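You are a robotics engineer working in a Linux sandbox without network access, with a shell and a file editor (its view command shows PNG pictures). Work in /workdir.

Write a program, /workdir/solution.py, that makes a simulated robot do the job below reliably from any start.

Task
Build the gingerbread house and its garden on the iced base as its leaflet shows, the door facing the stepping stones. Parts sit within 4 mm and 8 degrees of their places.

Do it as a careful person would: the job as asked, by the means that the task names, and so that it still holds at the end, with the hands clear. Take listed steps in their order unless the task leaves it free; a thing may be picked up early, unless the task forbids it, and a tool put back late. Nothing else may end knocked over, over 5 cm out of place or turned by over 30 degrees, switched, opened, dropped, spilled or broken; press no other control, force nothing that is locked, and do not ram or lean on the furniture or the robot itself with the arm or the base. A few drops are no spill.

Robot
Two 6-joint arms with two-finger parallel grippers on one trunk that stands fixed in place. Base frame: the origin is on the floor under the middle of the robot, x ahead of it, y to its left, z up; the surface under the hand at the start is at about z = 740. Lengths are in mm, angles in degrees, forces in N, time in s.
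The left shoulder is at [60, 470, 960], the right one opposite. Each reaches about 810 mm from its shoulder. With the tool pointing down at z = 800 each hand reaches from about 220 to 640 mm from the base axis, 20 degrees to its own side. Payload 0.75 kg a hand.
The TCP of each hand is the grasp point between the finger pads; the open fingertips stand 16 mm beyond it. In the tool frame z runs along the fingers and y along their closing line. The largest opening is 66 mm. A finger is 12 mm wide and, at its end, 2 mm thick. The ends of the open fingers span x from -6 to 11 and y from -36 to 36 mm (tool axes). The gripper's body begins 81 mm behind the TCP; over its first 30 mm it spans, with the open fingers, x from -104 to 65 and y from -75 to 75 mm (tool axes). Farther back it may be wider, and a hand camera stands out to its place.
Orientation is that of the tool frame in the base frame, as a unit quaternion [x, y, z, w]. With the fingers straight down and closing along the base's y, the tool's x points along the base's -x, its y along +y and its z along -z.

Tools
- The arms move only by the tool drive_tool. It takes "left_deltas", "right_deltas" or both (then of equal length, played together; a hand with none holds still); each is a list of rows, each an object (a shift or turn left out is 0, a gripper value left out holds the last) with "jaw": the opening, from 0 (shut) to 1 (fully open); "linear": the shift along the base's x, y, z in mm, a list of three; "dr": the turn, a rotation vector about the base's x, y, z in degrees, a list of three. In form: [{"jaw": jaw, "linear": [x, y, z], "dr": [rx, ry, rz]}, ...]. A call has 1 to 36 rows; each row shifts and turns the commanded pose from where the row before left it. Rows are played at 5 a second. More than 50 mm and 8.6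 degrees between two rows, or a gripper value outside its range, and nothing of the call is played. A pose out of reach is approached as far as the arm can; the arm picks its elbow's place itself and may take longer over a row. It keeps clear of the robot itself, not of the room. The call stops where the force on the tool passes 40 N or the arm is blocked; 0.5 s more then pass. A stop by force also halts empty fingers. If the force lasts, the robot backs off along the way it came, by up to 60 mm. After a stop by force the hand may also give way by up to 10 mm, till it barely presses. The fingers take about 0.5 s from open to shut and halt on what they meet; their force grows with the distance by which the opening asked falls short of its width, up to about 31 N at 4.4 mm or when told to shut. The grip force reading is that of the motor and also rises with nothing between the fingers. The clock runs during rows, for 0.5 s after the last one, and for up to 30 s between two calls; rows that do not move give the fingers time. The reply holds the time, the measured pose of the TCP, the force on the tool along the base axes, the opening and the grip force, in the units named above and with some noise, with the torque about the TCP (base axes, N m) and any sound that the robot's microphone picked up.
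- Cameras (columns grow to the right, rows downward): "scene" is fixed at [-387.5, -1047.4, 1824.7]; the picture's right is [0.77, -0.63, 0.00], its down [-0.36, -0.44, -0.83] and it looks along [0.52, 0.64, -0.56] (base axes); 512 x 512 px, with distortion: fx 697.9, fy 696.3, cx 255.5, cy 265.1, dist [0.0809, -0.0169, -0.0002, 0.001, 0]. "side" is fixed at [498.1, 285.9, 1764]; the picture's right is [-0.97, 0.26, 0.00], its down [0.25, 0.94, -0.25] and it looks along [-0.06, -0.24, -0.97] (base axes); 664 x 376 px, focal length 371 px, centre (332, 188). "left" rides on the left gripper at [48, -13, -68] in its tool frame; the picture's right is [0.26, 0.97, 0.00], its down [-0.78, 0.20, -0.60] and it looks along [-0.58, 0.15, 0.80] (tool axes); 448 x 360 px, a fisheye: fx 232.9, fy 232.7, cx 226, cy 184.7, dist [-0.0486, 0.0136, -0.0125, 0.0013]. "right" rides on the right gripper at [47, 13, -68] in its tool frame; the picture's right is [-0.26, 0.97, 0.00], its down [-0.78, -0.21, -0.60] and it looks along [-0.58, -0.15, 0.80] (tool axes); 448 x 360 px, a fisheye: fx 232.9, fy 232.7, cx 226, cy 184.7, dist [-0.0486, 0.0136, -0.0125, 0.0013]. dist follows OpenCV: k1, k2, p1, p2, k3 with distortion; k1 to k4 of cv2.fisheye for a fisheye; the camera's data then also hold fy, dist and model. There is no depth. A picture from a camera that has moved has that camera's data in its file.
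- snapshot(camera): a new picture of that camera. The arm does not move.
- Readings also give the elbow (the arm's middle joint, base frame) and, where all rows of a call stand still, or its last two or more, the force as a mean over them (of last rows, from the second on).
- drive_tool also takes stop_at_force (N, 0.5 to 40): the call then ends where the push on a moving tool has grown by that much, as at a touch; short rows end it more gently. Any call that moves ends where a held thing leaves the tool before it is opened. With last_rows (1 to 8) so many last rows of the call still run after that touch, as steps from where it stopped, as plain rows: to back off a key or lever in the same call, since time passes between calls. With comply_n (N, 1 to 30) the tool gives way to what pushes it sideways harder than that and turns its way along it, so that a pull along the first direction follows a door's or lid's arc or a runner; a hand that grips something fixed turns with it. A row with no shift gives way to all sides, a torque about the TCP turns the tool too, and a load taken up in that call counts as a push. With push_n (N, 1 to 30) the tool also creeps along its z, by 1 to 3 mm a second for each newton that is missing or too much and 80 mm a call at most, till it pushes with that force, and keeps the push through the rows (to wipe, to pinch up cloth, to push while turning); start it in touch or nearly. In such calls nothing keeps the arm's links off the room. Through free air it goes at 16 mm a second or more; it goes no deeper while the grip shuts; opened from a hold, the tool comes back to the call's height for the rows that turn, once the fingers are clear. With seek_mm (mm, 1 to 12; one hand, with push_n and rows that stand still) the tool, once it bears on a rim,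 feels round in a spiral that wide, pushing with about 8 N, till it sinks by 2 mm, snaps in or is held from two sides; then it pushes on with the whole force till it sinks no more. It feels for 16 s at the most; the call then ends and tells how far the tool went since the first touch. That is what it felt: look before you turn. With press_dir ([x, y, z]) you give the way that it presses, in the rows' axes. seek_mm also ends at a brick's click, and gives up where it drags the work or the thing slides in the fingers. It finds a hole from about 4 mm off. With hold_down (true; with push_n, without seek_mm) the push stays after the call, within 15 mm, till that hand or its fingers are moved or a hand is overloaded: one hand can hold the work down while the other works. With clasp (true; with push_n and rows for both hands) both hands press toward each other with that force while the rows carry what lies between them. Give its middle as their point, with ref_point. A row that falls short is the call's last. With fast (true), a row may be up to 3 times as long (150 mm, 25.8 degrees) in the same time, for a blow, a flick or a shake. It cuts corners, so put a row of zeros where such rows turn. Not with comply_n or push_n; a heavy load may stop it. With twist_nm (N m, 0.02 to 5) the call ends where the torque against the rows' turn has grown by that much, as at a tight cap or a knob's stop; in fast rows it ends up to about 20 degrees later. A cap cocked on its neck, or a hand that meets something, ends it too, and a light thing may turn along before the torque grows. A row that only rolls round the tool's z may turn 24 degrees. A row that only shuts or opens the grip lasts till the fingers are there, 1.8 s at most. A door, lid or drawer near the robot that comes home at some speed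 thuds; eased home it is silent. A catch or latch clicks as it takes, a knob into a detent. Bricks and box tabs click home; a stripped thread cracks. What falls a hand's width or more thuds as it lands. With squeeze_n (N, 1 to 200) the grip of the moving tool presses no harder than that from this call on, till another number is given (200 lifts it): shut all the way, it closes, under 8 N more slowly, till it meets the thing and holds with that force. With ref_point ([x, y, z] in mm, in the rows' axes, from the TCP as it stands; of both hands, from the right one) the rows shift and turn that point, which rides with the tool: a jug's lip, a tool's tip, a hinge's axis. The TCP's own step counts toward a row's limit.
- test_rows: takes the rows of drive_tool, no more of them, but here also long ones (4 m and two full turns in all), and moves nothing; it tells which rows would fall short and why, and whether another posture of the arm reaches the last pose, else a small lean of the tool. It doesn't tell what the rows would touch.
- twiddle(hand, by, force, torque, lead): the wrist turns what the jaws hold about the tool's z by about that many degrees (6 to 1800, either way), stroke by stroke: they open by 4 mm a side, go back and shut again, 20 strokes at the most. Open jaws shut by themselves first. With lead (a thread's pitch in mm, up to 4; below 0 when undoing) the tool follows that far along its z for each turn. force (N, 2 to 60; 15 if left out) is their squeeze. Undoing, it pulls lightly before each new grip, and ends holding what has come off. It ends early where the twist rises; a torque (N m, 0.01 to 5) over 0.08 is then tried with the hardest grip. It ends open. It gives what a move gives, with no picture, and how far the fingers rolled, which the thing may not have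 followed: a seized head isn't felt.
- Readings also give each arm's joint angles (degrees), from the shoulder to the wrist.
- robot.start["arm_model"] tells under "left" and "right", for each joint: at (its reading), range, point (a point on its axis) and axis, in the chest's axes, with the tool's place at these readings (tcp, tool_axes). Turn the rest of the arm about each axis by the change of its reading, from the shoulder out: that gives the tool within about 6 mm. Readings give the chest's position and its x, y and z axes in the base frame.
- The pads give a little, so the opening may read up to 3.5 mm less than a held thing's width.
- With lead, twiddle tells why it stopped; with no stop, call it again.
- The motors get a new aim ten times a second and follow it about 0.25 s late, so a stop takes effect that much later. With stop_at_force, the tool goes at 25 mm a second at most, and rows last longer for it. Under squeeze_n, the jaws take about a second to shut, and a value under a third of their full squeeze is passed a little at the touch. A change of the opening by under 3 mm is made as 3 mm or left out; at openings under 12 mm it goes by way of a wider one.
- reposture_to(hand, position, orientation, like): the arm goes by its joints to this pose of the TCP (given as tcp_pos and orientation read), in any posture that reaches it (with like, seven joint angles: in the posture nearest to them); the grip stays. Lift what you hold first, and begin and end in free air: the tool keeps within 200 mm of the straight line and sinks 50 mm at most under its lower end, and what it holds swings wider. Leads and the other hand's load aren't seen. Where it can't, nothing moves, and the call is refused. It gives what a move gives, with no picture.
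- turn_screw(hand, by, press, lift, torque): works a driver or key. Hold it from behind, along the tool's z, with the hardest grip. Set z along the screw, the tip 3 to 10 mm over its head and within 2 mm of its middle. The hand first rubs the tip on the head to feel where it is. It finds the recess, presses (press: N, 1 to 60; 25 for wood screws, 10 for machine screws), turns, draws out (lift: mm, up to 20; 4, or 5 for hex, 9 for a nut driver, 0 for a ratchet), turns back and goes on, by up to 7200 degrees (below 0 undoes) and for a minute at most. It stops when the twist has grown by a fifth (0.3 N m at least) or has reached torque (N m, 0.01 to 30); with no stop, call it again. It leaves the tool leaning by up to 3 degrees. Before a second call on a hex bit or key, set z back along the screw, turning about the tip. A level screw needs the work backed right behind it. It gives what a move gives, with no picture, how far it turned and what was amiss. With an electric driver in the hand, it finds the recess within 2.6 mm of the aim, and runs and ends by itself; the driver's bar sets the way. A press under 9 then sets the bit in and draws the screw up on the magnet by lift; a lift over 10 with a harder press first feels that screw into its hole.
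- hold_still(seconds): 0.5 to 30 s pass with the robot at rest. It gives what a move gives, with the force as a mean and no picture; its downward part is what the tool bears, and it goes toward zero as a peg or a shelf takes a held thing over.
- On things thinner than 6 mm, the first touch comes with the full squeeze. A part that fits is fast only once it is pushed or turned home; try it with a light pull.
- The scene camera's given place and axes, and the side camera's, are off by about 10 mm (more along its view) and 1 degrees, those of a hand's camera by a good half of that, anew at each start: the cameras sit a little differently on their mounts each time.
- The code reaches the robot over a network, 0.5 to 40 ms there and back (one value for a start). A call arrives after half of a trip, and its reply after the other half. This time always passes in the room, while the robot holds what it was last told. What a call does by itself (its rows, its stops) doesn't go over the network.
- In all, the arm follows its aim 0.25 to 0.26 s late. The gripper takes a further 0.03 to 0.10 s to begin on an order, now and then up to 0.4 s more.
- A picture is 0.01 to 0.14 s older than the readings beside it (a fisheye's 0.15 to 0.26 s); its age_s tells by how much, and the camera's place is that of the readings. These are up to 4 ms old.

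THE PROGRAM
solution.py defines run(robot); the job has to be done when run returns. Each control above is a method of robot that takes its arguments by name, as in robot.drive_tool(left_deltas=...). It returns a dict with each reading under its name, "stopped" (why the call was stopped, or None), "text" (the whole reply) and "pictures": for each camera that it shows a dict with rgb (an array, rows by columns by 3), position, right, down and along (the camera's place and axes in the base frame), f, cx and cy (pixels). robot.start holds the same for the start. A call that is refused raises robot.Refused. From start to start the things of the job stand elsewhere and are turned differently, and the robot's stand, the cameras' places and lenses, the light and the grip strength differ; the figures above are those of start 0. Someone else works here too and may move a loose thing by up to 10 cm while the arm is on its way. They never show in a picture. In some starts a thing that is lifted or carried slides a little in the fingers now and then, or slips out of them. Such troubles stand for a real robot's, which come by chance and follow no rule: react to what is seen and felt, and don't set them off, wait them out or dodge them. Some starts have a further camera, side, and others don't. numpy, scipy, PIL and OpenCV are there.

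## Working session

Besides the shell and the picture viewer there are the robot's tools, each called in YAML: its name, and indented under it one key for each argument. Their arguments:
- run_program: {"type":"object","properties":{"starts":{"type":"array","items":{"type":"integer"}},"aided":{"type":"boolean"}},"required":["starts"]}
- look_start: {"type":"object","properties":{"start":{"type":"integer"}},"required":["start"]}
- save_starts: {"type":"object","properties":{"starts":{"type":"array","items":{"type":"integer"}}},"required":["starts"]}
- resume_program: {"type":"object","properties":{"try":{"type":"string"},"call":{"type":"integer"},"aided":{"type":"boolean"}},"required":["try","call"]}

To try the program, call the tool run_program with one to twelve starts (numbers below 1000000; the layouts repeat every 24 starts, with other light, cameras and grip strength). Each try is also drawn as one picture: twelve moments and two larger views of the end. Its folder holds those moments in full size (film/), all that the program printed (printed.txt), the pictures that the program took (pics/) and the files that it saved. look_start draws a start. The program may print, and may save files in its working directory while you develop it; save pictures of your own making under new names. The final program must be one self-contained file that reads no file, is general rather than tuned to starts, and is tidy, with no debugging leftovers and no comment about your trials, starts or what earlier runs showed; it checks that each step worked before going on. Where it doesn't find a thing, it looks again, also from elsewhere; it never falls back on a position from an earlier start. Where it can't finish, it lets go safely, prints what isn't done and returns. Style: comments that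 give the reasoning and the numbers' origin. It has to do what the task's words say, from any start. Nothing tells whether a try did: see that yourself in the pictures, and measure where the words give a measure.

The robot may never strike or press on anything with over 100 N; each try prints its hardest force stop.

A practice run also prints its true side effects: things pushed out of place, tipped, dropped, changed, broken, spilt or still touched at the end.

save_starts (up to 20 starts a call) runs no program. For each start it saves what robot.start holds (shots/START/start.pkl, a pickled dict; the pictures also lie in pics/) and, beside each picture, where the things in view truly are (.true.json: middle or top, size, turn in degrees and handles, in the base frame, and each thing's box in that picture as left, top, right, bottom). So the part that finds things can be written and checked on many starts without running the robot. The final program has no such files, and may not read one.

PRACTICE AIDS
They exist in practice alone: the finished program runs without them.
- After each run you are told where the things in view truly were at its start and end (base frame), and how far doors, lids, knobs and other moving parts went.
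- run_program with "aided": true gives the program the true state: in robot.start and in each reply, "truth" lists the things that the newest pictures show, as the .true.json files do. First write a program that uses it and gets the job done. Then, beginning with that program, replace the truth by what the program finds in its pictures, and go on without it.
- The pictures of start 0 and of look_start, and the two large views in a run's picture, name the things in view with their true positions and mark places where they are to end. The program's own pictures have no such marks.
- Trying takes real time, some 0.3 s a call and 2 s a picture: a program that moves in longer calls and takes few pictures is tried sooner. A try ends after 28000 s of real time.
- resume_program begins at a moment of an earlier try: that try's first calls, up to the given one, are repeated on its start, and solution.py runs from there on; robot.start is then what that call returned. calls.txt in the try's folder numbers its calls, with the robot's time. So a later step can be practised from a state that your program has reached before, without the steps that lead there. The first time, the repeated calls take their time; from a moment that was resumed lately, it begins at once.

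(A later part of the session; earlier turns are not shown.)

```bash
cd /workdir; cat src/g_bench.py src/j_grasps.py; cat tmp/sk4.py
```

```text
# ---------------------------------------------------------------------------------------------
# The bench: what stands where, and how the arms get about without touching it
# ---------------------------------------------------------------------------------------------

def ball_gaps(a, b):
    """The least gap between each cloud of balls in a and the one cloud b."""
    squares = (a[..., None, :3] ** 2).sum(-1) + (b[:, :3] ** 2).sum(-1) - 2 * a[..., :3] @ b[:, :3].T
    return (np.sqrt(np.maximum(squares, 0)) - a[..., 3:] - b[:, 3]).min((-1, -2))


def gap_to(balls, things):
    """The least gap between each cloud of balls and these things, as far as it is under 30 mm."""
    points, gaps = balls[..., :3], np.full(balls.shape[:-2], 30.0)
    low, high = points.reshape(-1, 3).min(0) - 70, points.reshape(-1, 3).max(0) + 70
    for thing in things:
        if norm(thing.centre - np.clip(thing.centre, low, high)) < norm(thing.size):
            gaps = np.minimum(gaps, (thing.distance(points) - balls[..., 3]).min(-1))
    return gaps


def from_side(way, weight=0.06):
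    """A wish for Bench.post: to be seen from that direction."""
    return lambda ways, _: weight * angle_between(ways, way)


def across(pose, rise=0.7, weight=0.12):
    """A wish for Bench.post: to see a plate, or what a hand holds, from either of its faces."""
    sides = unit(np.outer([1, -1], pose[:3, 1]) + rise * Z)
    return lambda ways, _: weight * angle_between(ways[:, None], sides).min(1)


class Bench:
    ROOMY = 22.0   # the gap kept on free moves: the arm strays up to 10 mm from its path
    ALOOF = 34.0   # the gap kept from the other arm: nearer, the robot cuts moves short

    def __init__(self, robot):
        self.robot = robot
        self.arms = [Arm(robot, name) for name in ('left', 'right')]
        self.things = []
        self.base = self.rack = None
        # Till the table is surveyed: keep over the tallest part, and short of a leaning leaflet.
        self.floor, self.far_end = TABLE + 115, 650.0
        self.left_end, self.right_end = np.inf, -np.inf   # of the room for the kit
        self.idle = self.setbacks = 0   # the steps, and the mishaps, since a part last went in
        self.random = np.random.default_rng(0)
        self.balance = {arm: np.ones(3, np.float32) for arm in self.arms}

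    def other(self, arm):
        return self.arms[arm is self.arms[0]]

    def whim(self, shape=None):
        """A chance cost that grows while nothing gets done, so that no plan fails over and over."""
        return (1.5 * self.setbacks + 0.5 * max(self.idle - 5, 0)) * self.random.random(shape)

    def standing(self, *but):
        """The things that are in no hand."""
        loads = [arm.load for arm in self.arms]
        return [thing for thing in self.things if thing not in but and thing not in loads]

    def clearance(self, balls, things):
        """The least gap between each cloud of balls and the room with these things in it."""
        x, y, z = np.moveaxis(balls[..., :3], -1, 0)
        gaps = np.minimum(z - self.floor, np.maximum(x - 170, z - 835))   # the robot's platform
        gaps = np.minimum(gaps, np.hypot(x - 20, y) - 60)                 # its post
        shoulders = np.stack([x - 60, np.abs(y) - 470, np.maximum(z - 980, 0)], -1)
        gaps = np.minimum(gaps, norm(shoulders) - 100)                    # and its shoulders
        gaps = np.minimum(gaps, 0.9 * (self.far_end - x) + 0.42 * (z - TABLE))
        # To the left of the rack stands someone else's work, up to 80 mm high.
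        beside = np.maximum(self.left_end - y, 310 - x)
        gaps = np.minimum(gaps, np.maximum(beside, z - TABLE - 80))
        return np.minimum((gaps - balls[..., 3]).min(-1), gap_to(balls, things))

    def room_for(self, arm, q, gap=None, mind_other=True):
        """The gap that an arm would have in each posture, from the room and the other arm."""
        balls = arm.balls(q, gap)
        gaps = self.clearance(balls, self.standing())
        if not mind_other:
            return gaps
        return np.minimum(gaps, ball_gaps(balls, self.other(arm).reserved()) * self.ROOMY / self.ALOOF)

    def detours(self, arm, goal, tight):
        """Lists of postures through which a way may lead, the plainest first.

        A tight end is best left, or come to, from above or along the fingers.
        """
        def off(pose, up, back):
            return [arm.solve(arm.lifted(pose @ shift(z=-back), up))] if up or back else []

        def length(ends):
            return sum(sum(end) or 300 * (gap < self.ROOMY - 3) for end, gap in zip(ends, tight))

        ends = [(0, 0), (50, 0), (0, 50), (110, 0), (50, 70)]
        for first, last in sorted(itertools.product(ends, ends), key=length):
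            yield off(arm.pose, *first) + off(goal, *last)
        random = np.random.default_rng(0)
        for spread in np.linspace(0, 1, 24):
            first, last = (off(pose, random.uniform(10, 90), random.uniform(0, 70))[0]
                           for pose in (arm.pose, goal))
            middle = (first + last) / 2 + random.normal(size=6) * 25 * spread
            middle[:3] += (arm.solve(arm.home) - middle)[:3] * random.uniform(0.3, 1)
            yield [first, np.clip(middle, JOINT_LOW, JOINT_HIGH), last]

    def way(self, arm, goal, gap, roomy):
        """Joint postures, one a row, that lead to the goal pose clear of everything, or None.

        Near its ends, where it is slow, a way may be as tight as those ends are.
        """
        start, end = arm.q, arm.solve(goal)
        width = max(arm.gap, gap or 0)
        tight = self.room_for(arm, np.array([start, end]), width) - 2.5
        for corners in self.detours(arm, goal, tight) if self.room_for(arm, end, gap) > 0 else []:
            corners = np.array([start, *corners, end])
            fine = np.vstack([np.linspace(a, b, int(np.abs(b - a).max() / 2) + 2)[:-1]
                              for a, b in zip(corners[:-1], corners[1:])] + [end])
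            poses = arm.forward(fine)
            shifts = norm(np.diff(poses[:, :3, 3], axis=0))
            turns = np.degrees(norm(np.diff(poses[:, :3, :3], axis=0).reshape(-1, 9)) / np.sqrt(2))
            gone = np.r_[0, np.cumsum(np.maximum(shifts, 2 * turns))]
            leeway = 0.25 * np.maximum(np.array([gone, gone[-1] - gone]) - 45, 0)
            needed = np.minimum(roomy, (tight[:, None] + leeway).min(0))
            if all((self.room_for(arm, fine[k::5], width) >= needed[k::5]).all()
                   for k in (0, 2, 4) if k < len(fine)):
                pace = np.interp(needed[1:], (6, self.ROOMY), (0.3, 1))
                rows = np.max([shifts / 44, turns / 7.6, np.abs(np.diff(fine, axis=0)).max(1) / 10],
                              axis=0)
                rows = np.r_[0, np.cumsum(rows / pace + 1e-6)]
                at = eased(rows[-1]) * rows[-1]
                return np.transpose([np.interp(at, rows, joint) for joint in fine.T])
        return None

    def travel(self, arm, goal, gap=None, shoo=True, must=True):
        """A free move. The other arm goes home first if it is in the way and may be shooed."""
        other = self.other(arm)
        crowded = shoo and ball_gaps(arm.balls(arm.solve(goal), gap), other.balls()) < self.ALOOF
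        path = None if crowded else self.way(arm, goal, gap, self.ROOMY)
        if path is None and shoo:
            with contextlib.suppress(Trouble):
                self.send_home(other)
            path = self.way(arm, goal, gap, self.ROOMY)
        if path is None and must:
            path = self.way(arm, goal, gap, self.ROOMY / 2)
        if path is None and must and goal is not arm.home:
            self.send_home(arm)
            path = self.way(arm, goal, gap, self.ROOMY / 2)
        if path is not None:
            arm.trim *= 0.6   # what was learnt at one spot holds only in part at the next
            arm.anchor()
            arm.follow(path, gap)
        elif must:
            raise Trouble(f'no free way for the {arm.name} arm')
        return path is not None

    def send_home(self, arm):
        if norm(difference(arm.pose, arm.home)) > 25:
            self.travel(arm, arm.home, shoo=False)

    def snap(self, arm):
        """A picture from where the arm stands. The still row first brings fresh readings."""
        arm.play([arm.order])
        picture = self.robot.snapshot(camera=arm.name)['pictures'][arm.name]
        hands = np.vstack([arm.balls(loaded=False)[:2 * len(FINGER)],
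                           self.other(arm).balls(loaded=False)])
        view = View(picture, arm.pose @ arm.mount, hands)
        view.balance = self.balance[arm]
        return view

    def look(self, *args, **options):
        return self.snap(self.post(*args, **options))

    def post(self, spots, arms=None, distances=(170, 220, 280), wish=from_side(Z), but=(), shoo=True):
        """Send an empty hand to the best place from which its camera sees these points.

        `wish` adds a cost, in seconds of travel, for each way to the eye and its posture.
        """
        spots = np.reshape(spots, (-1, 3))
        distance, slope, bearing, roll = grid(distances, (5, 20, 35, 50, 65, 80), span(0, 330, 30),
                                              span(0, 330, 30))
        # The fingers fill the picture's lower half, so the middle goes 16 degrees above its axis.
        cameras = (shift(*spots.mean(0)) @ turn(2, bearing) @ turn(1, slope) @ shift(z=distance)
                   @ turn(0, 180) @ turn(2, roll) @ turn(0, -16))
        offers = []
        for arm in arms or [arm for arm in self.arms if not arm.load]:
            poses = cameras @ inverse(arm.mount)
            index = np.flatnonzero(arm.slack(poses) > 5)
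            q = arm.solve(poses[index])
            costs = np.abs(q - arm.q).max(1) / 45 + (distance[index] - distances[0]) / 25
            costs += wish(unit(cameras[index, :3, 3] - spots.mean(0)), q) + self.whim(len(q))
            offers += [(cost, i, self.arms.index(arm), poses[i], False)
                       for cost, i in zip(costs, index)]
        # Each offer is weighed roughly, then with what hides the points, then tried.
        heapq.heapify(offers)
        things, sight, tries = [t for t in self.things if t not in but], {}, 0
        while offers and tries < 10:
            cost, i, side, pose, weighed = heapq.heappop(offers)
            arm = self.arms[side]
            q, blockers = arm.solve(pose), self.other(arm).balls(loaded=False)
            if not weighed:
                if (side, i // 12) not in sight:
                    sight[side, i // 12] = in_sight(cameras[i, :3, 3], spots, blockers, things).mean()
                if sight[side, i // 12] > 0.15 and self.room_for(arm, q, OPEN, not shoo) > self.ROOMY:
                    crowded = ball_gaps(arm.balls(q, OPEN), blockers) < self.ALOOF
                    cost += 8 * (1 - sight[side, i // 12]) + 3 * crowded
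                    heapq.heappush(offers, (cost, i, side, pose, True))
                continue
            with contextlib.suppress(Trouble):
                if self.travel(arm, pose, OPEN, shoo, must=tries > 3):
                    return arm
            tries += 1
        raise Trouble('no place to look from')


# ---------------------------------------------------------------------------------------------
# The ways to hold each kind
# ---------------------------------------------------------------------------------------------

# The turns that leave a part looking the same.
SPINS = turn(2, span(0, 345, 15))
SYMMETRY = {kind: turn(2, [0, 180]) for kind in PLATES}
SYMMETRY.update({'roof': shift()[None], 'lollipop': SPINS, 'stem': SPINS, 'cap': SPINS,
                 'candy stick': np.vstack([SPINS, SPINS @ turn(0, 180)])})


def unseen(kind, holds, margin=0.0):
    """An endless cost where a hold turns a lollipop's stick away from the hand's camera."""
    return np.where((kind == 'lollipop') & (holds[..., 0, 2] > 0.1 - margin), np.inf, 0)


def fingertips(past=0.0):
    """Turns a frame into a tool pose whose fingertips reach `past` beyond that frame's origin."""
    return shift(-TIP_X, 0, np.asarray(past) - TIP_Z)


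class Grasps:
    """Tool poses in a part's frame, with the part's width there and a cost for a poor hold.

    Each stands for all that its part's symmetry makes of it, as the hand cannot tell those apart.
    """

    def __init__(self, kind, *sets):
        tools, widths, costs = (np.concatenate(column) for column in zip(*sets))
        balls = carried(tools, hand_balls(widths + 6))
        free = (Thing(kind, shift()).distance(balls[..., :3], 20) - balls[..., 3]).min(-1) > 0.5
        self.kind, self.tools, self.widths, self.costs = kind, tools[free], widths[free], costs[free]

    def around(self, pose):
        """The tool poses at a part, by grasp and by symmetry."""
        return pose @ SYMMETRY[self.kind] @ self.tools[:, None]


def by_faces(solid):
    """A plate between the pads, from any side. Off its middle, a push turns it in the grip."""
    step = max(solid.size[0] / 4, 6.5)
    tilts = np.r_[span(-60, 60, 10), span(80, 280, 20)]
    x, z, tilt, roll = grid(step * np.arange(4), span(6, 2 * solid.size[2], 0.8 * step), tilts,
                            (0, 180))
    tools = shift(x, 0, z) @ aim(0, tilt, roll) @ fingertips()
    across, back = grid((-4, 0, 4), (1, 5, 9, 13, 17))
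    pad = apply(tools, np.c_[TIP_X + across, 0 * back, TIP_Z - back])
    inside = solid.planar(pad[..., 0], pad[..., 2]) < 0
    cover, root = inside.mean(1), apply(tools, [TIP_X, 0, TIP_Z - 30])
    keep = (cover > 0.55) & (inside[:, back < 6].mean(1) > 0.8)
    keep &= solid.planar(root[:, 0], root[:, 2]) > -3   # no deeper than the hand backs off
    costs = 4 * (1 - cover) + np.abs(pad[..., 0].mean(1)) / 12
    return tools[keep], np.full(keep.sum(), solid.thick), costs[keep]


def by_rim(solid):
    """A plate that has fallen flat, between two places on its rim that face each other."""
    points, normals = along(np.vstack([solid.outline, solid.outline[:1]]), 6)
    i, j = np.nonzero(norm(points[:, None] - points) > 0)
    line = points[i] - points[j]
    slant = np.maximum(angle_between(line, normals[i]), angle_between(-line, normals[j]))
    middle = (points[i] + points[j]) / 2
    costs = 6 + slant / 6 + norm(middle - solid.centre[::2]) / 10
    good = np.flatnonzero((slant < 24) & (norm(line) < OPEN - 5) & (middle[:, 0] >= 0)
                          & (solid.planar(*middle.T) < -2))
    pick, tilt = grid(good[np.argsort(costs[good])[:40]], (-30, -15, 0, 15, 30))
    past = solid.thick / 2 - 1 - TIP_HALF * np.abs(np.sin(np.radians(tilt)))
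    frames = shift(middle[pick, 0], 0, middle[pick, 1]) @ turn(0, 90)
    tools = frames @ aim(heading(line[pick]) - 90, tilt) @ fingertips(past)
    return (np.vstack([tools, tools @ shift(2 * TIP_X) @ turn(2, 180)]),
            np.tile(norm(line[pick]), 2), np.tile(costs[pick], 2))


def about_axis(width, heights, pasts, tilts, bearings=(0,), rolls=(0, 180), axis=(0, 0, 0)):
    """A round part, at these heights on its axis. The farther past that, the safer the hold."""
    height, past, bearing, tilt, roll = grid(heights, pasts, bearings, tilts, rolls)
    tools = shift(*axis[:2], height) @ aim(bearing, tilt, roll) @ fingertips(past)
    return tools, np.full(len(tools), width), 0.4 * (max(pasts) - past) + 0.02 * np.abs(height)


GRASPS = {kind: Grasps(kind, by_faces(SOLIDS[kind][0]), by_rim(SOLIDS[kind][0])) for kind in PLATES}
GRASPS.update({kind: Grasps(kind, about_axis(*how)) for kind, how in {
    'roof': (19.0, [17], [2, 5], [0, 10, 20, *span(30, 54, 4)], span(0, 345, 15), (0, 180), KNOB),
    'candy stick': (9.0, [0, -22], [1, 2.5, 4], span(40, 140, 10)),
    'lollipop': (23.0, [0], [2, 4], [*span(0, 60, 5), *span(70, 150, 10)], [0], span(0, 345, 15)),
    'stem': (18.0, [19, 24], [3, 6], span(0, 130, 5)),
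    'cap': (28.5, [5.5], [2, 3, 4], [*span(0, 50, 5), *span(130, 180, 10)])}.items()})
from lib import *
import lib,pickle,sys
D=[d for d in pickle.load(open('SK.pkl','rb')) if (d[0],d[1]) not in (('112',178),('116',204)) and angle_between(d[2][1].eye-d[4][:3,3],Z)>33]
def make(d=1,C0=.25,CH=.12,outp=0,endw=0,lo=2,hi=3,blur=.6,mix=0):
    def stick_scores(view, balls, ways):
        length = np.minimum((balls[:, 2:] - TABLE - BASE_TOP) / np.maximum(-ways[:, 2:], 0.01), BALL)
        ticks = np.hstack([14 + (length - 14-lo) * np.linspace(0, 1, 19), length + hi+span(0, 6, 2)])
        points = balls[:, None] + ticks[..., None] * ways[:, None]
        middle = view.project(points)
        out = view.project(points + STICK_RADIUS * unit(np.cross(ways[:, None], points - view.eye))) - middle
        if blur not in view.maps: view.maps[blur]=np.log(cv2.GaussianBlur(view.rgb, (0, 0), blur) + 20)
        logs=view.maps[blur]; cs=[]; pen=0
        for side in (out, -out):
            o=sample(logs, middle + side + d*unit(side))
            c = norm(o - sample(logs, middle + side - d*unit(side)))/d
            cs.append(c/(c+C0))
            if outp: c=norm(o-sample(logs,middle+side+(d+1.2)*unit(side))); pen=pen+c/(c+C0)/2
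        e=np.sqrt(cs[0]*cs[1])*(1-mix)+mix*(cs[0]+cs[1])/2-outp*pen
        pale=np.minimum(2 * sample(view.likeness('paper'), middle), 1)
        band = e * pale - CH
        sc=(band * view.frames(points)) @ np.r_[np.ones(19), np.full(4, -1.5)] / 19
        if endw:
            end=view.project(balls+(length+1)*ways)[:,None]; u=unit(middle[:,-1:]-middle[:,:1]); c=norm(sample(logs,end+u)-sample(logs,end-u))[:,0]
            sc=sc+endw*c/(c+C0)*pale[:,17]
        return sc
    return stick_scores
for kw in eval(sys.argv[1]):
    lib.stick_scores=make(**kw); E=[];S=[]
    for run,i,vs,base,pose in D:
        P,sc=find_stick(vs,pose); Q=inverse(base)@P; w=-Q[:3,2]; at=Q[:3,3]+w*(18-Q[2,3])/w[2]
        E.append(min((at[:2]-[x,-52] for x in(-85,2)),key=norm)); S.append(sc)
    E=norm(np.array(E)); print(kw,len(E),np.percentile(E,[25,50,75,90,100]),'>1.5: %d'%(E>1.5).sum(),np.percentile(S,[0,10,50],axis=0).T.ravel(),flush=True)
```

```bash
cd /workdir; cat tmp/ed.py; grep -n "lollipop" src/c_shapes.py src/d_edges.py src/k_plan.py src/i_survey.py src/f_arm.py; sed -n '/def lollipop_edges/,/^$/p' src/d_edges.py; cat tmp/sk.py
```

```text
def sub(p,a,b,n=1):
    p='/workdir/src/'+p; s=open(p).read(); assert a in s,(p,a); open(p,'w').write(s.replace(a,b) if n==0 else s.replace(a,b,n))
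def between(p,a,b,new):
    "replace from the start of a up to the start of b (b=None: to the end)"
    p='/workdir/src/'+p; s=open(p).read(); i=s.index(a); j=len(s) if b is None else s.index(b,i+1); open(p,'w').write(s[:i]+new+s[j:])
src/c_shapes.py:45:# (a lollipop's in its ball, the candy stick's halfway along).
src/c_shapes.py:46:BALL = 52.0   # from the middle of a lollipop's ball to the end of its stick
src/c_shapes.py:65:    'lollipop': [Solid([(1.2, -BALL), (STICK_RADIUS, 1.5 - BALL)] + [
src/c_shapes.py:101:    + [('lollipop', shift(x, -52, PLANTED + BALL)) for x in (-85, 2)],
src/c_shapes.py:112:              'lollipop': [shift(z=BALL_RADIUS) @ turn(0, 79.8)],
src/d_edges.py:77:def lollipop_edges():
src/d_edges.py:78:    edges = solid_edges(SOLIDS['lollipop'][0], 2.0)
src/d_edges.py:132:EDGES['lollipop'] = lollipop_edges()
src/k_plan.py:15:              'pointed tree': [58, 29], 'stem': [HOLE_DEPTH], 'lollipop': [HOLE_DEPTH, 10],
src/i_survey.py:92:        elif kind == 'lollipop':
src/i_survey.py:214:            if kind == 'lollipop':   # over an edge or leaning in the block's hole: go by its ball
src/i_survey.py:250:        was knocked; a lollipop rolls. A loose fit may slide along the line of sight, so it has to
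src/i_survey.py:256:        elif kind == 'lollipop' and len(looseness) > 1:
src/f_arm.py:10:           'roof': 7.0, 'candy stick': 7.0, 'lollipop': 6.0, 'stem': 4.0, 'cap': 4.0}
def lollipop_edges():
    edges = solid_edges(SOLIDS['lollipop'][0], 2.0)
    return {'orange': edges[edges[:, 2] > 1 - BALL_RADIUS],
            'paper': edges[edges[:, 2] < -BALL_RADIUS - 1]}

"offline two-view stick estimator"
from sv import *
import sys,time
STICK=2.3
def stick_scores(view,balls,ways,top):
    s=np.r_[span(14,50,2),span(54,60,2)]; w=np.where(s<BALL,1.0,-1.5)
    pts=balls[:,None]+s[:,None]*ways[:,None]
    px=view.project(pts)
    side=unit(np.cross(ways[:,None],pts-view.eye))
    out=view.project(pts+STICK*side)-px
    if 'logs' not in view.maps: view.maps['logs']=np.log(cv2.GaussianBlur(view.rgb,(0,0),0.6)+20)
    L=view.maps['logs']; u=unit(out)
    c=[norm(sample(L,px+k*(out+u))-sample(L,px+k*(out-u))) for k in(1,-1)]
    e=np.sqrt(np.prod([x/(x+C0) for x in c],axis=0))
    pale=sample(view.likeness('paper'),px)
    seen=view.frames(pts)&(pts[...,2]>top)
    return ((e*np.minimum(2*pale,1)-CH)*seen)@w/19
C0=0.12; CH=0.2
def find_stick(views,ball,way,top):
    rnd=np.random.default_rng(0)
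    ways=unit(rnd.normal(size=(6000,3))); ways=np.vstack([ways,unit(way+0.15*rnd.normal(size=(1500,3)))]); sh=0*ways
    for sp in (0.05,0.025,0.012,0.006,None):
        parts=np.array([stick_scores(v,ball+sh,ways,top) for v in views])
        sc=parts.sum(0)-0.01*(sh**2).sum(1)-np.minimum(angle_between(ways,way),40)*0.003
        best=np.argsort(-sc)[:16]
        if sp is None: break
        pick=np.r_[best,rnd.choice(best,500)]; d=rnd.normal(size=(2,len(pick),3)); d[:,:16]=0
        ds=d[1]*sp*15
        sh=sh[pick]+ds; ways=unit(ways[pick]+sp*d[0]-ds/40)
    return ball+sh[best[0]],ways[best[0]],parts[:,best[0]]
def pairs(V):
    "(own view index, views, things) for each look at a held lollipop"
    for i,v in enumerate(V):
        T=v.d['things']; held=[t for t in T if t[0]=='lollipop' and t[3]]
        if not held: continue
        tool=v.d['pose']@inverse(v.d['mount'])
        if norm(tool[:3,3]-held[0][1][:3,3])>30: continue
        vs=[v]
        if i+1<len(V) and V[i+1].d['arm']!=v.d['arm'] and V[i+1].d['t']-v.d['t']<2.5: vs.append(V[i+1])
        yield i,vs,T,held[0][1],tool
def sight(vs,T):
    things=[Thing(a,p) for a,p,_,h in T]; base=things[0]
    for v in vs:
        f=Fit('base',base.pose,[v],[.7,.7,.7,.15,.15,.15],things[1:]); v.pose=base.pose@inverse(f.pose)@v.pose
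    return base,[t for t,x in zip(things,T) if not x[3]]
BALLE={'glaze':EDGES['lollipop']['orange']}
def tile(v,ball,way,base,txt):
    tip=ball+BALL*way; P=ball+34*way; r=int(32*233/norm(v.eye-P)); n=200; k=n/(2*r)
    p=v.project(P[None])[0]; im=cv2.resize(cv2.getRectSubPix(bgr(v),(2*r,2*r),(float(p[0]),float(p[1]))),(n,n),interpolation=cv2.INTER_CUBIC)
    side=unit(np.cross(way,P-v.eye))
    for q in v.project(np.array([ball+s*way+j*STICK*side for s in(14,26,38,50) for j in(1,-1)]+[tip])):
        cv2.circle(im,tuple(np.int32(((q-p)*k+n/2-.5)*16)),20,(255,0,255),-1,cv2.LINE_AA,4)
    return label(im,txt)
if __name__=='__main__':
  ims=[]
  for a in sys.argv[1:]:
    run,lo,hi,st=(a.split(':')+['0','999','1'][a.count(':'):]); V,L=load(run)
    for i,vs,T,pose,tool in [p for p in pairs(V) if int(lo)<=p[0]<=int(hi)][::int(st)]:
        base,others=sight(vs,T); t0=time.time()
        f=Fit('lollipop',pose,vs[:1],[1.5,1,1.5,.01,.01,.01],others,moved(tool,(pose-tool)[:3,3]),BALLE)
        ball,way,parts=find_stick(vs,f.pose[:3,3],-pose[:3,2],TABLE+18)
        tip=apply(inverse(base.pose),ball+BALL*way); hole=min(([x,-52,18] for x in(-85,2)),key=lambda h:norm(tip-h))
        print(run[-3:],i,'ball m%.2f'%f.match,f.step[:3].round(1),(ball-f.pose[:3,3]).round(1),'sc',parts,'turn %.0f'%angle_between(way,-pose[:3,2]),'lean %.0f'%angle_between(way,-Z),'tip',(tip-hole).round(1),'%.1fs'%(time.time()-t0))
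        for j,v in enumerate(vs): ims.append(tile(v,ball,way,base,'%s %d %.2f'%(run[-3:],i+j,parts[j])))
  while len(ims)%9: ims.append(0*ims[0])
  cv2.imwrite('a.png',np.vstack([np.hstack(ims[i:i+9]) for i in range(0,len(ims),9)]))
```

```bash
cd /workdir; cat src/k_plan.py
```

```text
# ---------------------------------------------------------------------------------------------
# Planning: which hand takes a part and how, and where the holders must stand for that
# ---------------------------------------------------------------------------------------------
# Costs are in rough units of risk; an endless cost means that it cannot be done.

BACK = 42.0   # the hand comes and goes along its fingers from this far
HAND_OVER, RELAY = 6.0, 9.0
# The heights over its seat at which a part can catch on something: the rim of a slot or hole,
# the walls' top and the ends of the two notches, the footed tree's tips and the end of its slit,
# the stem's pin. A roof and the candy stick are just laid on.
GATES = {kind: [SLOT_DEPTH] for kind in RESTS}
GATES.update({'window gable': [51, 27.7, 23], 'door gable': [51, 27.7, 23],
              'pointed tree': [58, 29], 'stem': [HOLE_DEPTH], 'lollipop': [HOLE_DEPTH, 10],
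              'cap': [8], 'roof': [], 'candy stick': []})
ENTRY = {kind: max(gates, default=5) for kind, gates in GATES.items()}
FOOT = {'wall': 54, 'footed tree': 15, 'fence': 25}   # half the length that goes into a slot
# What rests on a part of each kind.
BEARS = {'wall': ('window gable', 'door gable'), 'window gable': ('roof',), 'door gable': ('roof',),
         'roof': ('candy stick',), 'footed tree': ('pointed tree',), 'stem': ('cap',)}


def entry_tilt(kind):
    """The tilt that lifts one end of a plate's foot 8 mm over the other; 0 if it has no foot."""
    return np.degrees(np.arcsin(4 / FOOT.get(kind, np.inf)))


def strain(arm, tools, rise=25.0, flattest=65.0):
    """The cost of working at tool poses, by how near the joints come to their limits."""
    costs = np.full(tools.shape[:-2], np.inf)
    steep = angle_between(tools[..., :3, 2], -Z) < flattest   # or the wrist would touch the table
    tools = tools[steep]
    slack = np.min([arm.slack(poses) for poses in
                    (tools, tools @ shift(z=-BACK), raised(tools, rise))], axis=0)
    costs[steep] = np.where(slack > 0, 7 * np.exp(-slack / 12) + 2 + 2 * tools[:, 2, 2], np.inf)
    return costs


def crowding(tools, widths, things, clearance=gap_to, least=0.3):
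    """The cost of working at tool poses, by how near the slightly opened hand comes to things.

    Fingertips may all but touch what a part lies on. Farther back the hand is less well known
    and swings wider, so it keeps up to 8 mm more, also on its way in and out.
    """
    body = np.vstack([BODY + [0, 0, -back, 8] for back in (0, 25, 50)])
    fingers = hand_balls(widths + 7)[..., :-len(BODY), :]
    fingers[..., 3] += np.clip(0.14 * (TIP_Z - 12 - fingers[..., 2]), 0, 7)
    balls = np.concatenate([carried(tools, fingers), carried(tools, body)], -2)
    gaps = clearance(balls, things) if len(tools) else np.zeros(0)
    return np.where(gaps > least, 4 * np.exp(-gaps / 2.5), np.inf)


def laying_costs(kind):
    """For each grasp: nothing if the part can be laid on the table with it, else a high cost."""
    tools = GRASPS[kind].around(RESTS[kind][0])
    lowest = carried(tools, hand_balls(GRASPS[kind].widths[:, None] + 7)) @ [0, 0, 1, -1]
    return np.where(((tools[..., 2, 2] < -0.62) & (lowest.min(-1) > -0.5)).any(1), 0.0, 30.0)


LAYING = {kind: laying_costs(kind) for kind in RESTS}


def best_pass(held, width, grasps, costs, able=True):
    """The cheapest grasp for the other hand that keeps clear of a hand at `held` on the part."""
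    tools = grasps.around(shift())
    able = able & (angle_between(tools[..., :3, 2], held[:3, 2]) > 55)
    costs = np.where(able, costs[:, None], np.inf)
    giver = carried(held, hand_balls(width + 16))
    giver[-len(BODY):, 3] += 8
    order = np.argsort(costs, axis=None)[:min(np.isfinite(costs).sum(), 600)]
    for batch in np.array_split(order, len(order) // 40 + 1) if len(order) else []:
        rows, columns = np.unravel_index(batch, costs.shape)
        takers = carried(tools[rows, columns], hand_balls(grasps.widths[rows] + 16))
        gaps = ball_gaps(takers, giver)
        total = np.where(gaps > 3.5, costs[rows, columns] + 4 * np.exp(-gaps / 5), np.inf)
        for best in np.argsort(total)[:np.isfinite(total).sum()]:
            tool = tools[rows[best], columns[best]]
            backed = np.array([takers[best] - BACK * tool[:, 2], takers[best] + BACK * held[:, 2]])
            if ball_gaps(backed, giver).min() > 14:   # the gap opens as either hand backs off
                return total[best], tool, grasps.widths[rows[best]]
    return np.inf, None, None


def swept(holder, step):
    """Points on a holder's rim all along a shift."""
    x, y = SOLIDS[holder.kind][0].size[:2]
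    rim = along(np.array([(x, -y), (x, y), (-x, y), (-x, -y), (x, -y)]), 12)[0]
    rim = np.vstack([rim, np.transpose(grid((-x, x), (-y, y)))])
    rim = apply(holder.pose, np.insert(rim, 2, 3, axis=1))
    return rim + np.linspace(0, 1, int(norm(step) / 12) + 2)[:, None, None] * step


class Planner(Surveyor):
    def __init__(self, robot):
        super().__init__(robot)
        self.seatings = self.ways_to_seat()

    @staticmethod
    def ways_to_seat():
        """For each part of the leaflet: its grasps, in the base's frame, that the rest leaves free."""
        built, seatings = [Thing('base', shift())], []
        for kind, seat in PARTS:
            grasps = GRASPS[kind]
            tools = grasps.around(seat)
            rows, columns = np.nonzero(tools[..., 2, 2] < -0.55)
            costs = crowding(tools[rows, columns], grasps.widths[rows], built) + grasps.costs[rows]
            costs += unseen(kind, inverse(grasps.tools[rows]), 0.25)
            keep = np.flatnonzero(costs < costs.min() + 4)
            keep = np.random.default_rng(0).permutation(keep)[:220]   # a sample tells enough
            seatings.append((rows[keep], tools[rows, columns][keep], costs[keep]))
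            built.append(Thing(kind, seat))
        return seatings

    def built(self):
        """The parts that are built in, in the leaflet's order."""
        return sorted((thing for thing in self.things if thing.seat is not None),
                      key=lambda thing: [kind for kind, _ in PARTS].index(thing.kind))

    def empty(self, seat):
        return all(norm((seat - thing.seat)[:3, 3]) > 1 for thing in self.built())

    def todo(self):
        return [(kind, seat) for kind, seat in PARTS if self.empty(seat)]

    def loose(self, kind):
        return [thing for thing in self.standing() if thing.kind == kind and thing.seat is None]

    def effort(self, arm, tools, widths, but, rise=25.0, held=False):
        """The cost for an arm to work at tool poses among all standing things but one.

        A part that is held already may have slid, and is allowed more than a plan is: if the
        fingertips land first, it drops the last 2 mm.
        """
        costs = strain(arm, tools, rise, 73.0 if held else 64.0)
        able = np.isfinite(costs)
        if able.any():
            forearms = carried(arm.links(arm.solve(tools[able]))[2], FOREARM_BALLS)
            costs[able] += np.where(self.clearance(forearms, self.standing(but)) > 10, 0, np.inf)
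            costs[able] += crowding(tools[able], np.broadcast_to(widths, able.shape)[able],
                                    self.standing(but), self.clearance, -2.0 if held else 0.3)
        return costs

    def offers(self, arm, kind, pose, but=None, rise=25.0, extra=0.0):
        """The costs, by grasp and symmetry, for an arm to hold a part at a pose."""
        grasps = GRASPS[kind]
        costs = np.outer(grasps.costs + extra, np.ones(len(SYMMETRY[kind])))
        rows = np.isfinite(costs[:, 0])
        costs[rows] += self.effort(arm, grasps.around(pose)[rows], grasps.widths[rows, None], but,
                                   rise)
        return costs

    def seat_costs(self, kind, seat):
        """For each arm, the cost of seating a part with each grasp."""
        extra = unseen(kind, inverse(GRASPS[kind].tools), 0.25)
        return {arm: self.offers(arm, kind, self.base.pose @ seat, None, ENTRY[kind] + 25, extra).min(1)
                for arm in self.arms}

    def plan_pick(self, things, seat_costs):
        """The cheapest way to get one of these parts on its way: (thing, arm, grasp, width)."""
        best = (np.inf, None)
        for thing, arm in itertools.product(things, self.arms):
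            grasps, costs = GRASPS[thing.kind], self.offers(arm, thing.kind, thing.pose, thing)
            tools = grasps.around(shift())[np.arange(len(costs)), costs.argmin(1)]
            costs, passed = costs.min(1), seat_costs[self.other(arm)]
            least = min(each.min() for each in seat_costs.values())
            totals = costs + np.minimum(seat_costs[arm], least + 25 + LAYING[thing.kind])
            for row in np.argsort(costs)[:160] if thing.kind in PLATES else []:
                if costs[row] + HAND_OVER + passed.min() >= min(totals.min(), best[0]):
                    break
                totals[row] = min(totals[row], costs[row] + HAND_OVER
                                  + best_pass(tools[row], grasps.widths[row], grasps, passed)[0])
            totals += self.whim(len(totals))
            row = totals.argmin()
            if totals[row] < best[0]:
                best = totals[row], (thing, arm, tools[row], grasps.widths[row])
        return best[1]

    def plan_seating(self, arm, pose):
        """The cost of putting the load down at a pose, and the like pose that suits its hold best."""
        poses = pose @ SYMMETRY[arm.load.kind]
        tools = poses @ inverse(arm.hold)
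        costs = self.effort(arm, tools, arm.width, None, ENTRY[arm.load.kind] + 15, True)
        if norm(pose[:3, 3] - arm.load.pose[:3, 3]) < 80:   # so near, it had best not turn much
            costs += angle_between(poses[:, :3, :2].sum(-1), arm.load.pose[:3, :2].sum(-1)) / 10
        return costs.min(), poses[costs.argmin()]

    def plan_entry(self, arm, pose):
        """The poses by which the load goes down into its seat: for each stage a list of them.

        A slot leaves 0.6 mm of play to each side, no more than the arm scatters. So a plate goes
        in with one corner first, which needs a true aim only across the slot. It then slides up
        to the slot's end and is set level, guided by the slot.
        """
        if arm.load.kind in FALL:   # as far down as the fingers stay clear
            poses = shift(z=span(-4, 3, 0.5)) @ pose
            room = gap_to(carried(poses @ inverse(arm.hold), hand_balls(arm.gap)), self.standing())
            return [[poses[np.argmax(room >= min(1.5, room[-1]))]]]
        foot = FOOT.get(arm.load.kind)
        stages = [[raised(pose, gate - 4)] for gate in GATES[arm.load.kind]]
        if foot:
            shares = np.array([1, -1, 0.5, -0.5, 0.01])
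            sides, tilts = np.sign(shares), shares * entry_tilt(arm.load.kind)
            inside, at_end = (stages[0][0] @ shift(sides * (foot + gap)) @ turn(1, tilts)
                              @ shift(-sides * foot) for gap in (-2.5, 2))
            costs = self.effort(arm, inside @ inverse(arm.hold), arm.width, None)
            best = np.argmin(np.minimum(costs, 50) - 6 * np.abs(shares))
            stages = [[inside[best]], [at_end[best], stages[0][0] @ shift(2 * sides[best])]]
        return stages + [[raised(pose, -2)]]

    def plan_pass(self, arm, seat_costs, taker_only=False):
        """The other hand's grasp on the load: one that seats it, or else lets it be passed back."""
        grasps, held, taker = GRASPS[arm.load.kind], inverse(arm.hold), self.other(arm)
        able = True
        if taker_only:   # the load stays where it is
            tools = grasps.around(arm.load.pose) @ shift(z=[0, -BACK - 15])[:, None, None]
            able = (taker.slack(tools) > 0).all(0)
            able[able] = (self.room_to_meet(arm.balls(), taker.balls(taker.solve(tools[:, able]), 22))
                          > -10).all(0)
        _, tool, width = best_pass(held, arm.width, grasps, seat_costs[taker], able)
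        costs = grasps.costs.copy()
        for _ in range(40 if tool is None else 0):
            _, tool, width = best_pass(held, arm.width, grasps, costs, able)
            if tool is None or best_pass(tool, width, grasps, seat_costs[arm])[1] is not None:
                break
            like = angle_between(grasps.around(shift())[..., :3, 2], tool[:3, 2]).min(1) < 5
            costs[like] = np.inf
        if tool is None:
            raise Trouble(f'the {arm.load.kind} cannot be passed on')
        return tool, width

    def room_to_meet(self, giving, taking):
        """What a taker's balls have to spare from the room, and either forearm from the other arm."""
        forearm = slice(-len(FOREARM_BALLS), None)
        return np.min([self.clearance(taking, self.standing()) - self.ROOMY - 5,
                       ball_gaps(taking[..., forearm, :], giving) - self.ALOOF,
                       ball_gaps(taking, giving[forearm]) - self.ALOOF], axis=0)

    def plan_meeting(self, arm, grasp, width):
        """Where a hand holds its load out for the other's grasp: low, and not over the house."""
        taker = self.other(arm)
        x, y, z, bearing, tilt, roll = grid((270, 350, 430, 510), span(-180, 180, 90), (880, 940),
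                                            span(15, 105, 30), (30, 50, 70, 90), span(0, 330, 30))
        gives = shift(x, y, z) @ aim(arm.sign * bearing, tilt, roll)
        takes = gives @ arm.hold @ grasp
        slack = np.min([each.slack(poses @ shift(z=-back)) for back in (0, BACK + 15)
                        for each, poses in ((arm, gives), (taker, takes))], axis=0)
        costs = 7 * np.exp(-slack / 12) + (z - 880) / 60
        costs += 3 * (self.base.distance(np.c_[x, y, 0 * z + TABLE + 9], 30) < 30)
        costs += np.abs(arm.solve(gives) - arm.q).max(1) / 90 + self.whim(len(gives))
        for i in np.argsort(np.where(slack > 3, costs, np.inf))[:min((slack > 3).sum(), 400)]:
            backs = shift(z=[0, -BACK - 15, -BACK - 40])
            giving = arm.balls(arm.solve(gives[i] @ backs), OPEN)
            taking = taker.balls(taker.solve(takes[i] @ backs), OPEN)
            if (self.clearance(giving, self.standing()).min() > self.ROOMY + 5
                    and self.room_to_meet(giving[0], taking).min() > 0):
                return gives[i]
        raise Trouble('the hands have nowhere to meet')

    def plan_put_down(self, arm, seat_costs=None, keep_off=()):
        """A free spot for the load, from where it can be taken to its seat (if costs are given)."""
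        load, things = arm.load, self.standing() + list(keep_off)
        rests = [moved(rest, -apply(rest, load.middle) * [1, 1, 0]) for rest in RESTS[load.kind]]
        x, y = grid(span(210, 700, 25), span(self.right_end + 30, self.left_end - 30, 25))
        spots = np.c_[x, y, 0 * x + TABLE + 8]
        spots = spots[np.all([thing.distance(spots) > 35 for thing in things], axis=0)]
        takers = [each for each in self.arms if seat_costs and np.isfinite(seat_costs[each]).any()]
        far = {each: norm(spots - each.shoulder) for each in self.arms}
        remote = np.maximum(far[arm], np.min([far[each] for each in takers or [arm]], axis=0))
        spots, offers = spots[np.argsort(np.abs(remote - 520) + 30 * self.whim(len(spots)))], []
        # If the load has slid far into the hand, it has to fall the last bit.
        for fall, spot, rest in itertools.product((0, 5, 12, 25), spots[:90], rests):
            poses = flat(*spot[:2], span(0, 330, 30), TABLE + fall) @ rest
            balls = carried(poses, PART_BALLS[load.kind])
            x, y = balls[..., 0], balls[..., 1]
            inside = ((x > 205) & (y > self.right_end + 30) & (y < self.left_end - 20)).all(1)
            for pose in poses[inside & (gap_to(balls, things) > 26)]:
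                cost, pose = self.plan_seating(arm, pose)
                if np.isfinite(cost) and takers:
                    cost += min(self.offers(each, load.kind, pose, extra=seat_costs[each]).min()
                                for each in takers)
                if np.isfinite(cost):
                    offers.append((cost + 30 * (rest is not rests[0]) + 2 * fall, raised(pose, -fall)))
            if len(offers) > 40:
                break
        if not offers:
            raise Trouble(f'no free spot for the {load.kind}')
        return min(offers, key=lambda offer: offer[0])[1]

    def rack_places(self, kind):
        """Poses in the rack's slots that are free for a plate."""
        room = 90 - SOLIDS[kind][0].size[0]
        poses = self.rack.pose @ flat(*grid(RACK_SLOTS, np.linspace(-room, room, 3)), 90, RACK_FLOOR)
        return poses[gap_to(carried(poses, PART_BALLS[kind]), self.riders(self.rack)) > 5]

    def riders(self, holder):
        """The things that stand in or lie on a holder."""
        return [thing for thing in self.standing(holder) if thing.kind in RESTS
                and holder.distance(np.r_[thing.centre[:2], TABLE + 9][None], 1)[0] <= 0
                and thing.centre[2] > TABLE + 18]

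    def in_the_way(self, holder, step, others):
        """The things that a holder would come too near on a shift."""
        rim, hits = swept(holder, step), []
        for thing in others:
            gaps = thing.distance(np.vstack([rim, rim + 11 * Z]), 30).min(1)
            if gaps.min() < (min(14.0, gaps[0] - 1.5) if thing.kind not in RESTS else 22.0):
                hits.append(thing)
        return hits

    def plan_site(self, holder, costs_at, keep_off=()):
        """The best shift for a holder. Loose parts in its way count against it."""
        x, y = grid(span(-300, 60, 20), span(-160, 160, 20))
        steps = np.c_[x, y, 0 * x]
        others = self.standing(holder, *self.riders(holder)) + list(keep_off)
        near, right, _ = swept(holder, 0 * Z)[0].min(0)
        # It stays clear of the robot's platform, of the table's end and of the work on the left.
        steps = steps[(x >= min(205 - near, 0)) & (y >= min(self.right_end - right, 0))
                      & (y <= max(self.left_end - 110 - holder.centre[1], 0))]
        hits = [self.in_the_way(holder, step, others) if norm(step) else [] for step in steps]
        able = [i for i, hit in enumerate(hits) if all(thing.kind in RESTS for thing in hit)]
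        costs = costs_at(shift(*steps[able].T) @ holder.pose) + [
            RELAY * len(hits[i]) + norm(steps[i]) / 40 + 5 * (norm(steps[i]) > 0) for i in able]
        return steps[able[costs.argmin()]]

    def rack_costs(self):
        """Gives the cost, for poses of the rack, of taking its plates out. Any miss costs 100."""
        ways = []
        for thing in self.riders(self.rack):
            costs = np.repeat(GRASPS[thing.kind].costs, len(SYMMETRY[thing.kind]))
            tools = GRASPS[thing.kind].around(thing.pose).reshape(-1, 4, 4)
            widths = np.repeat(GRASPS[thing.kind].widths, len(SYMMETRY[thing.kind]))
            steep = tools[:, 2, 2] < -0.6
            costs = costs[steep] + crowding(tools[steep], widths[steep], [self.rack])
            ways.append(inverse(self.rack.pose) @ tools[steep][costs < costs.min() + 1.5])
        return lambda poses: sum((np.minimum(strain(self.arms[0], poses[:, None] @ tools).min(1), 100)
                                  for tools in ways), np.zeros(len(poses)))

    def base_costs(self):
        """Gives the cost, for poses of the base, of building the rest. Any miss costs 100."""
        jobs, left = [], {kind: itertools.cycle(self.loose(kind) or [None]) for kind in RESTS}
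        for (kind, seat), seating in zip(PARTS, self.seatings):
            if self.empty(seat):
                thing = next(left[kind])
                picks = [strain(arm, GRASPS[kind].around(thing.pose)).min(1) if thing else
                         np.zeros(len(GRASPS[kind].costs)) for arm in self.arms]
                detour = min(np.min(picks), 7) + (HAND_OVER if kind in PLATES else RELAY + 6)
                jobs.append((ENTRY[kind] + 25, seating, np.minimum(picks, detour)))

        def costs_at(poses):
            total = np.zeros(len(poses))
            for rise, (rows, tools, costs), picks in jobs:
                tools = poses[:, None] @ tools
                room = self.clearance(carried(tools, BODY[[0, 6, 9, 12]]), []) > 8
                total += np.min([np.where(room, strain(arm, tools, rise) + costs + pick[rows], 100)
                                 for arm, pick in zip(self.arms, picks)], axis=(0, 2)).clip(0, 100)
            return total
        return costs_at

    def plan_drag(self, holder, step):
        """The arm, and the pose in a free slot, with which to drag a holder by a step."""
        slots = SLOTS if holder is self.base else [(x, 0, 8.2, 186) for x in RACK_SLOTS]
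        top = SOLIDS[holder.kind][-1].half[-1, 1]
        tools = []
        for x, y, length, width in slots:
            reach = max(length, width) / 2 - 13
            place, tilt, roll = grid(np.linspace(-reach, reach, int(reach / 5) + 1),
                                     span(-45, 45, 15), (0, 180))
            tools.append(flat(x, y, 90 * (width > length), top) @ shift(place) @ aim(0, tilt, roll))
        tools = holder.pose @ np.vstack(tools)
        # Pulled off its middle, a holder swings round; pushed from behind, it swerves.
        lever = (tools[:, :3, 3] - holder.centre) @ np.transpose([unit(step), np.cross(Z, unit(step))])
        costs = np.abs(lever[:, 1]) / 6 + np.maximum(-lever[:, 0], 0) / 12
        tools, others = tools @ fingertips(), self.standing(holder)
        costs += crowding(raised(tools, -3), np.zeros(len(tools)), others, self.clearance)
        costs += crowding(moved(tools, step), np.zeros(len(tools)),
                          self.standing(holder, *self.riders(holder)), self.clearance)
        costs = np.array([costs + strain(arm, tools) + strain(arm, moved(tools, step + 25 * unit(step)))
                          + self.whim(len(tools)) for arm in self.arms])
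        if not np.isfinite(costs.min()):
            raise Trouble(f'no slot of the {holder.kind} is in reach')
        side, best = np.unravel_index(costs.argmin(), costs.shape)
        return self.arms[side], tools[best]
```

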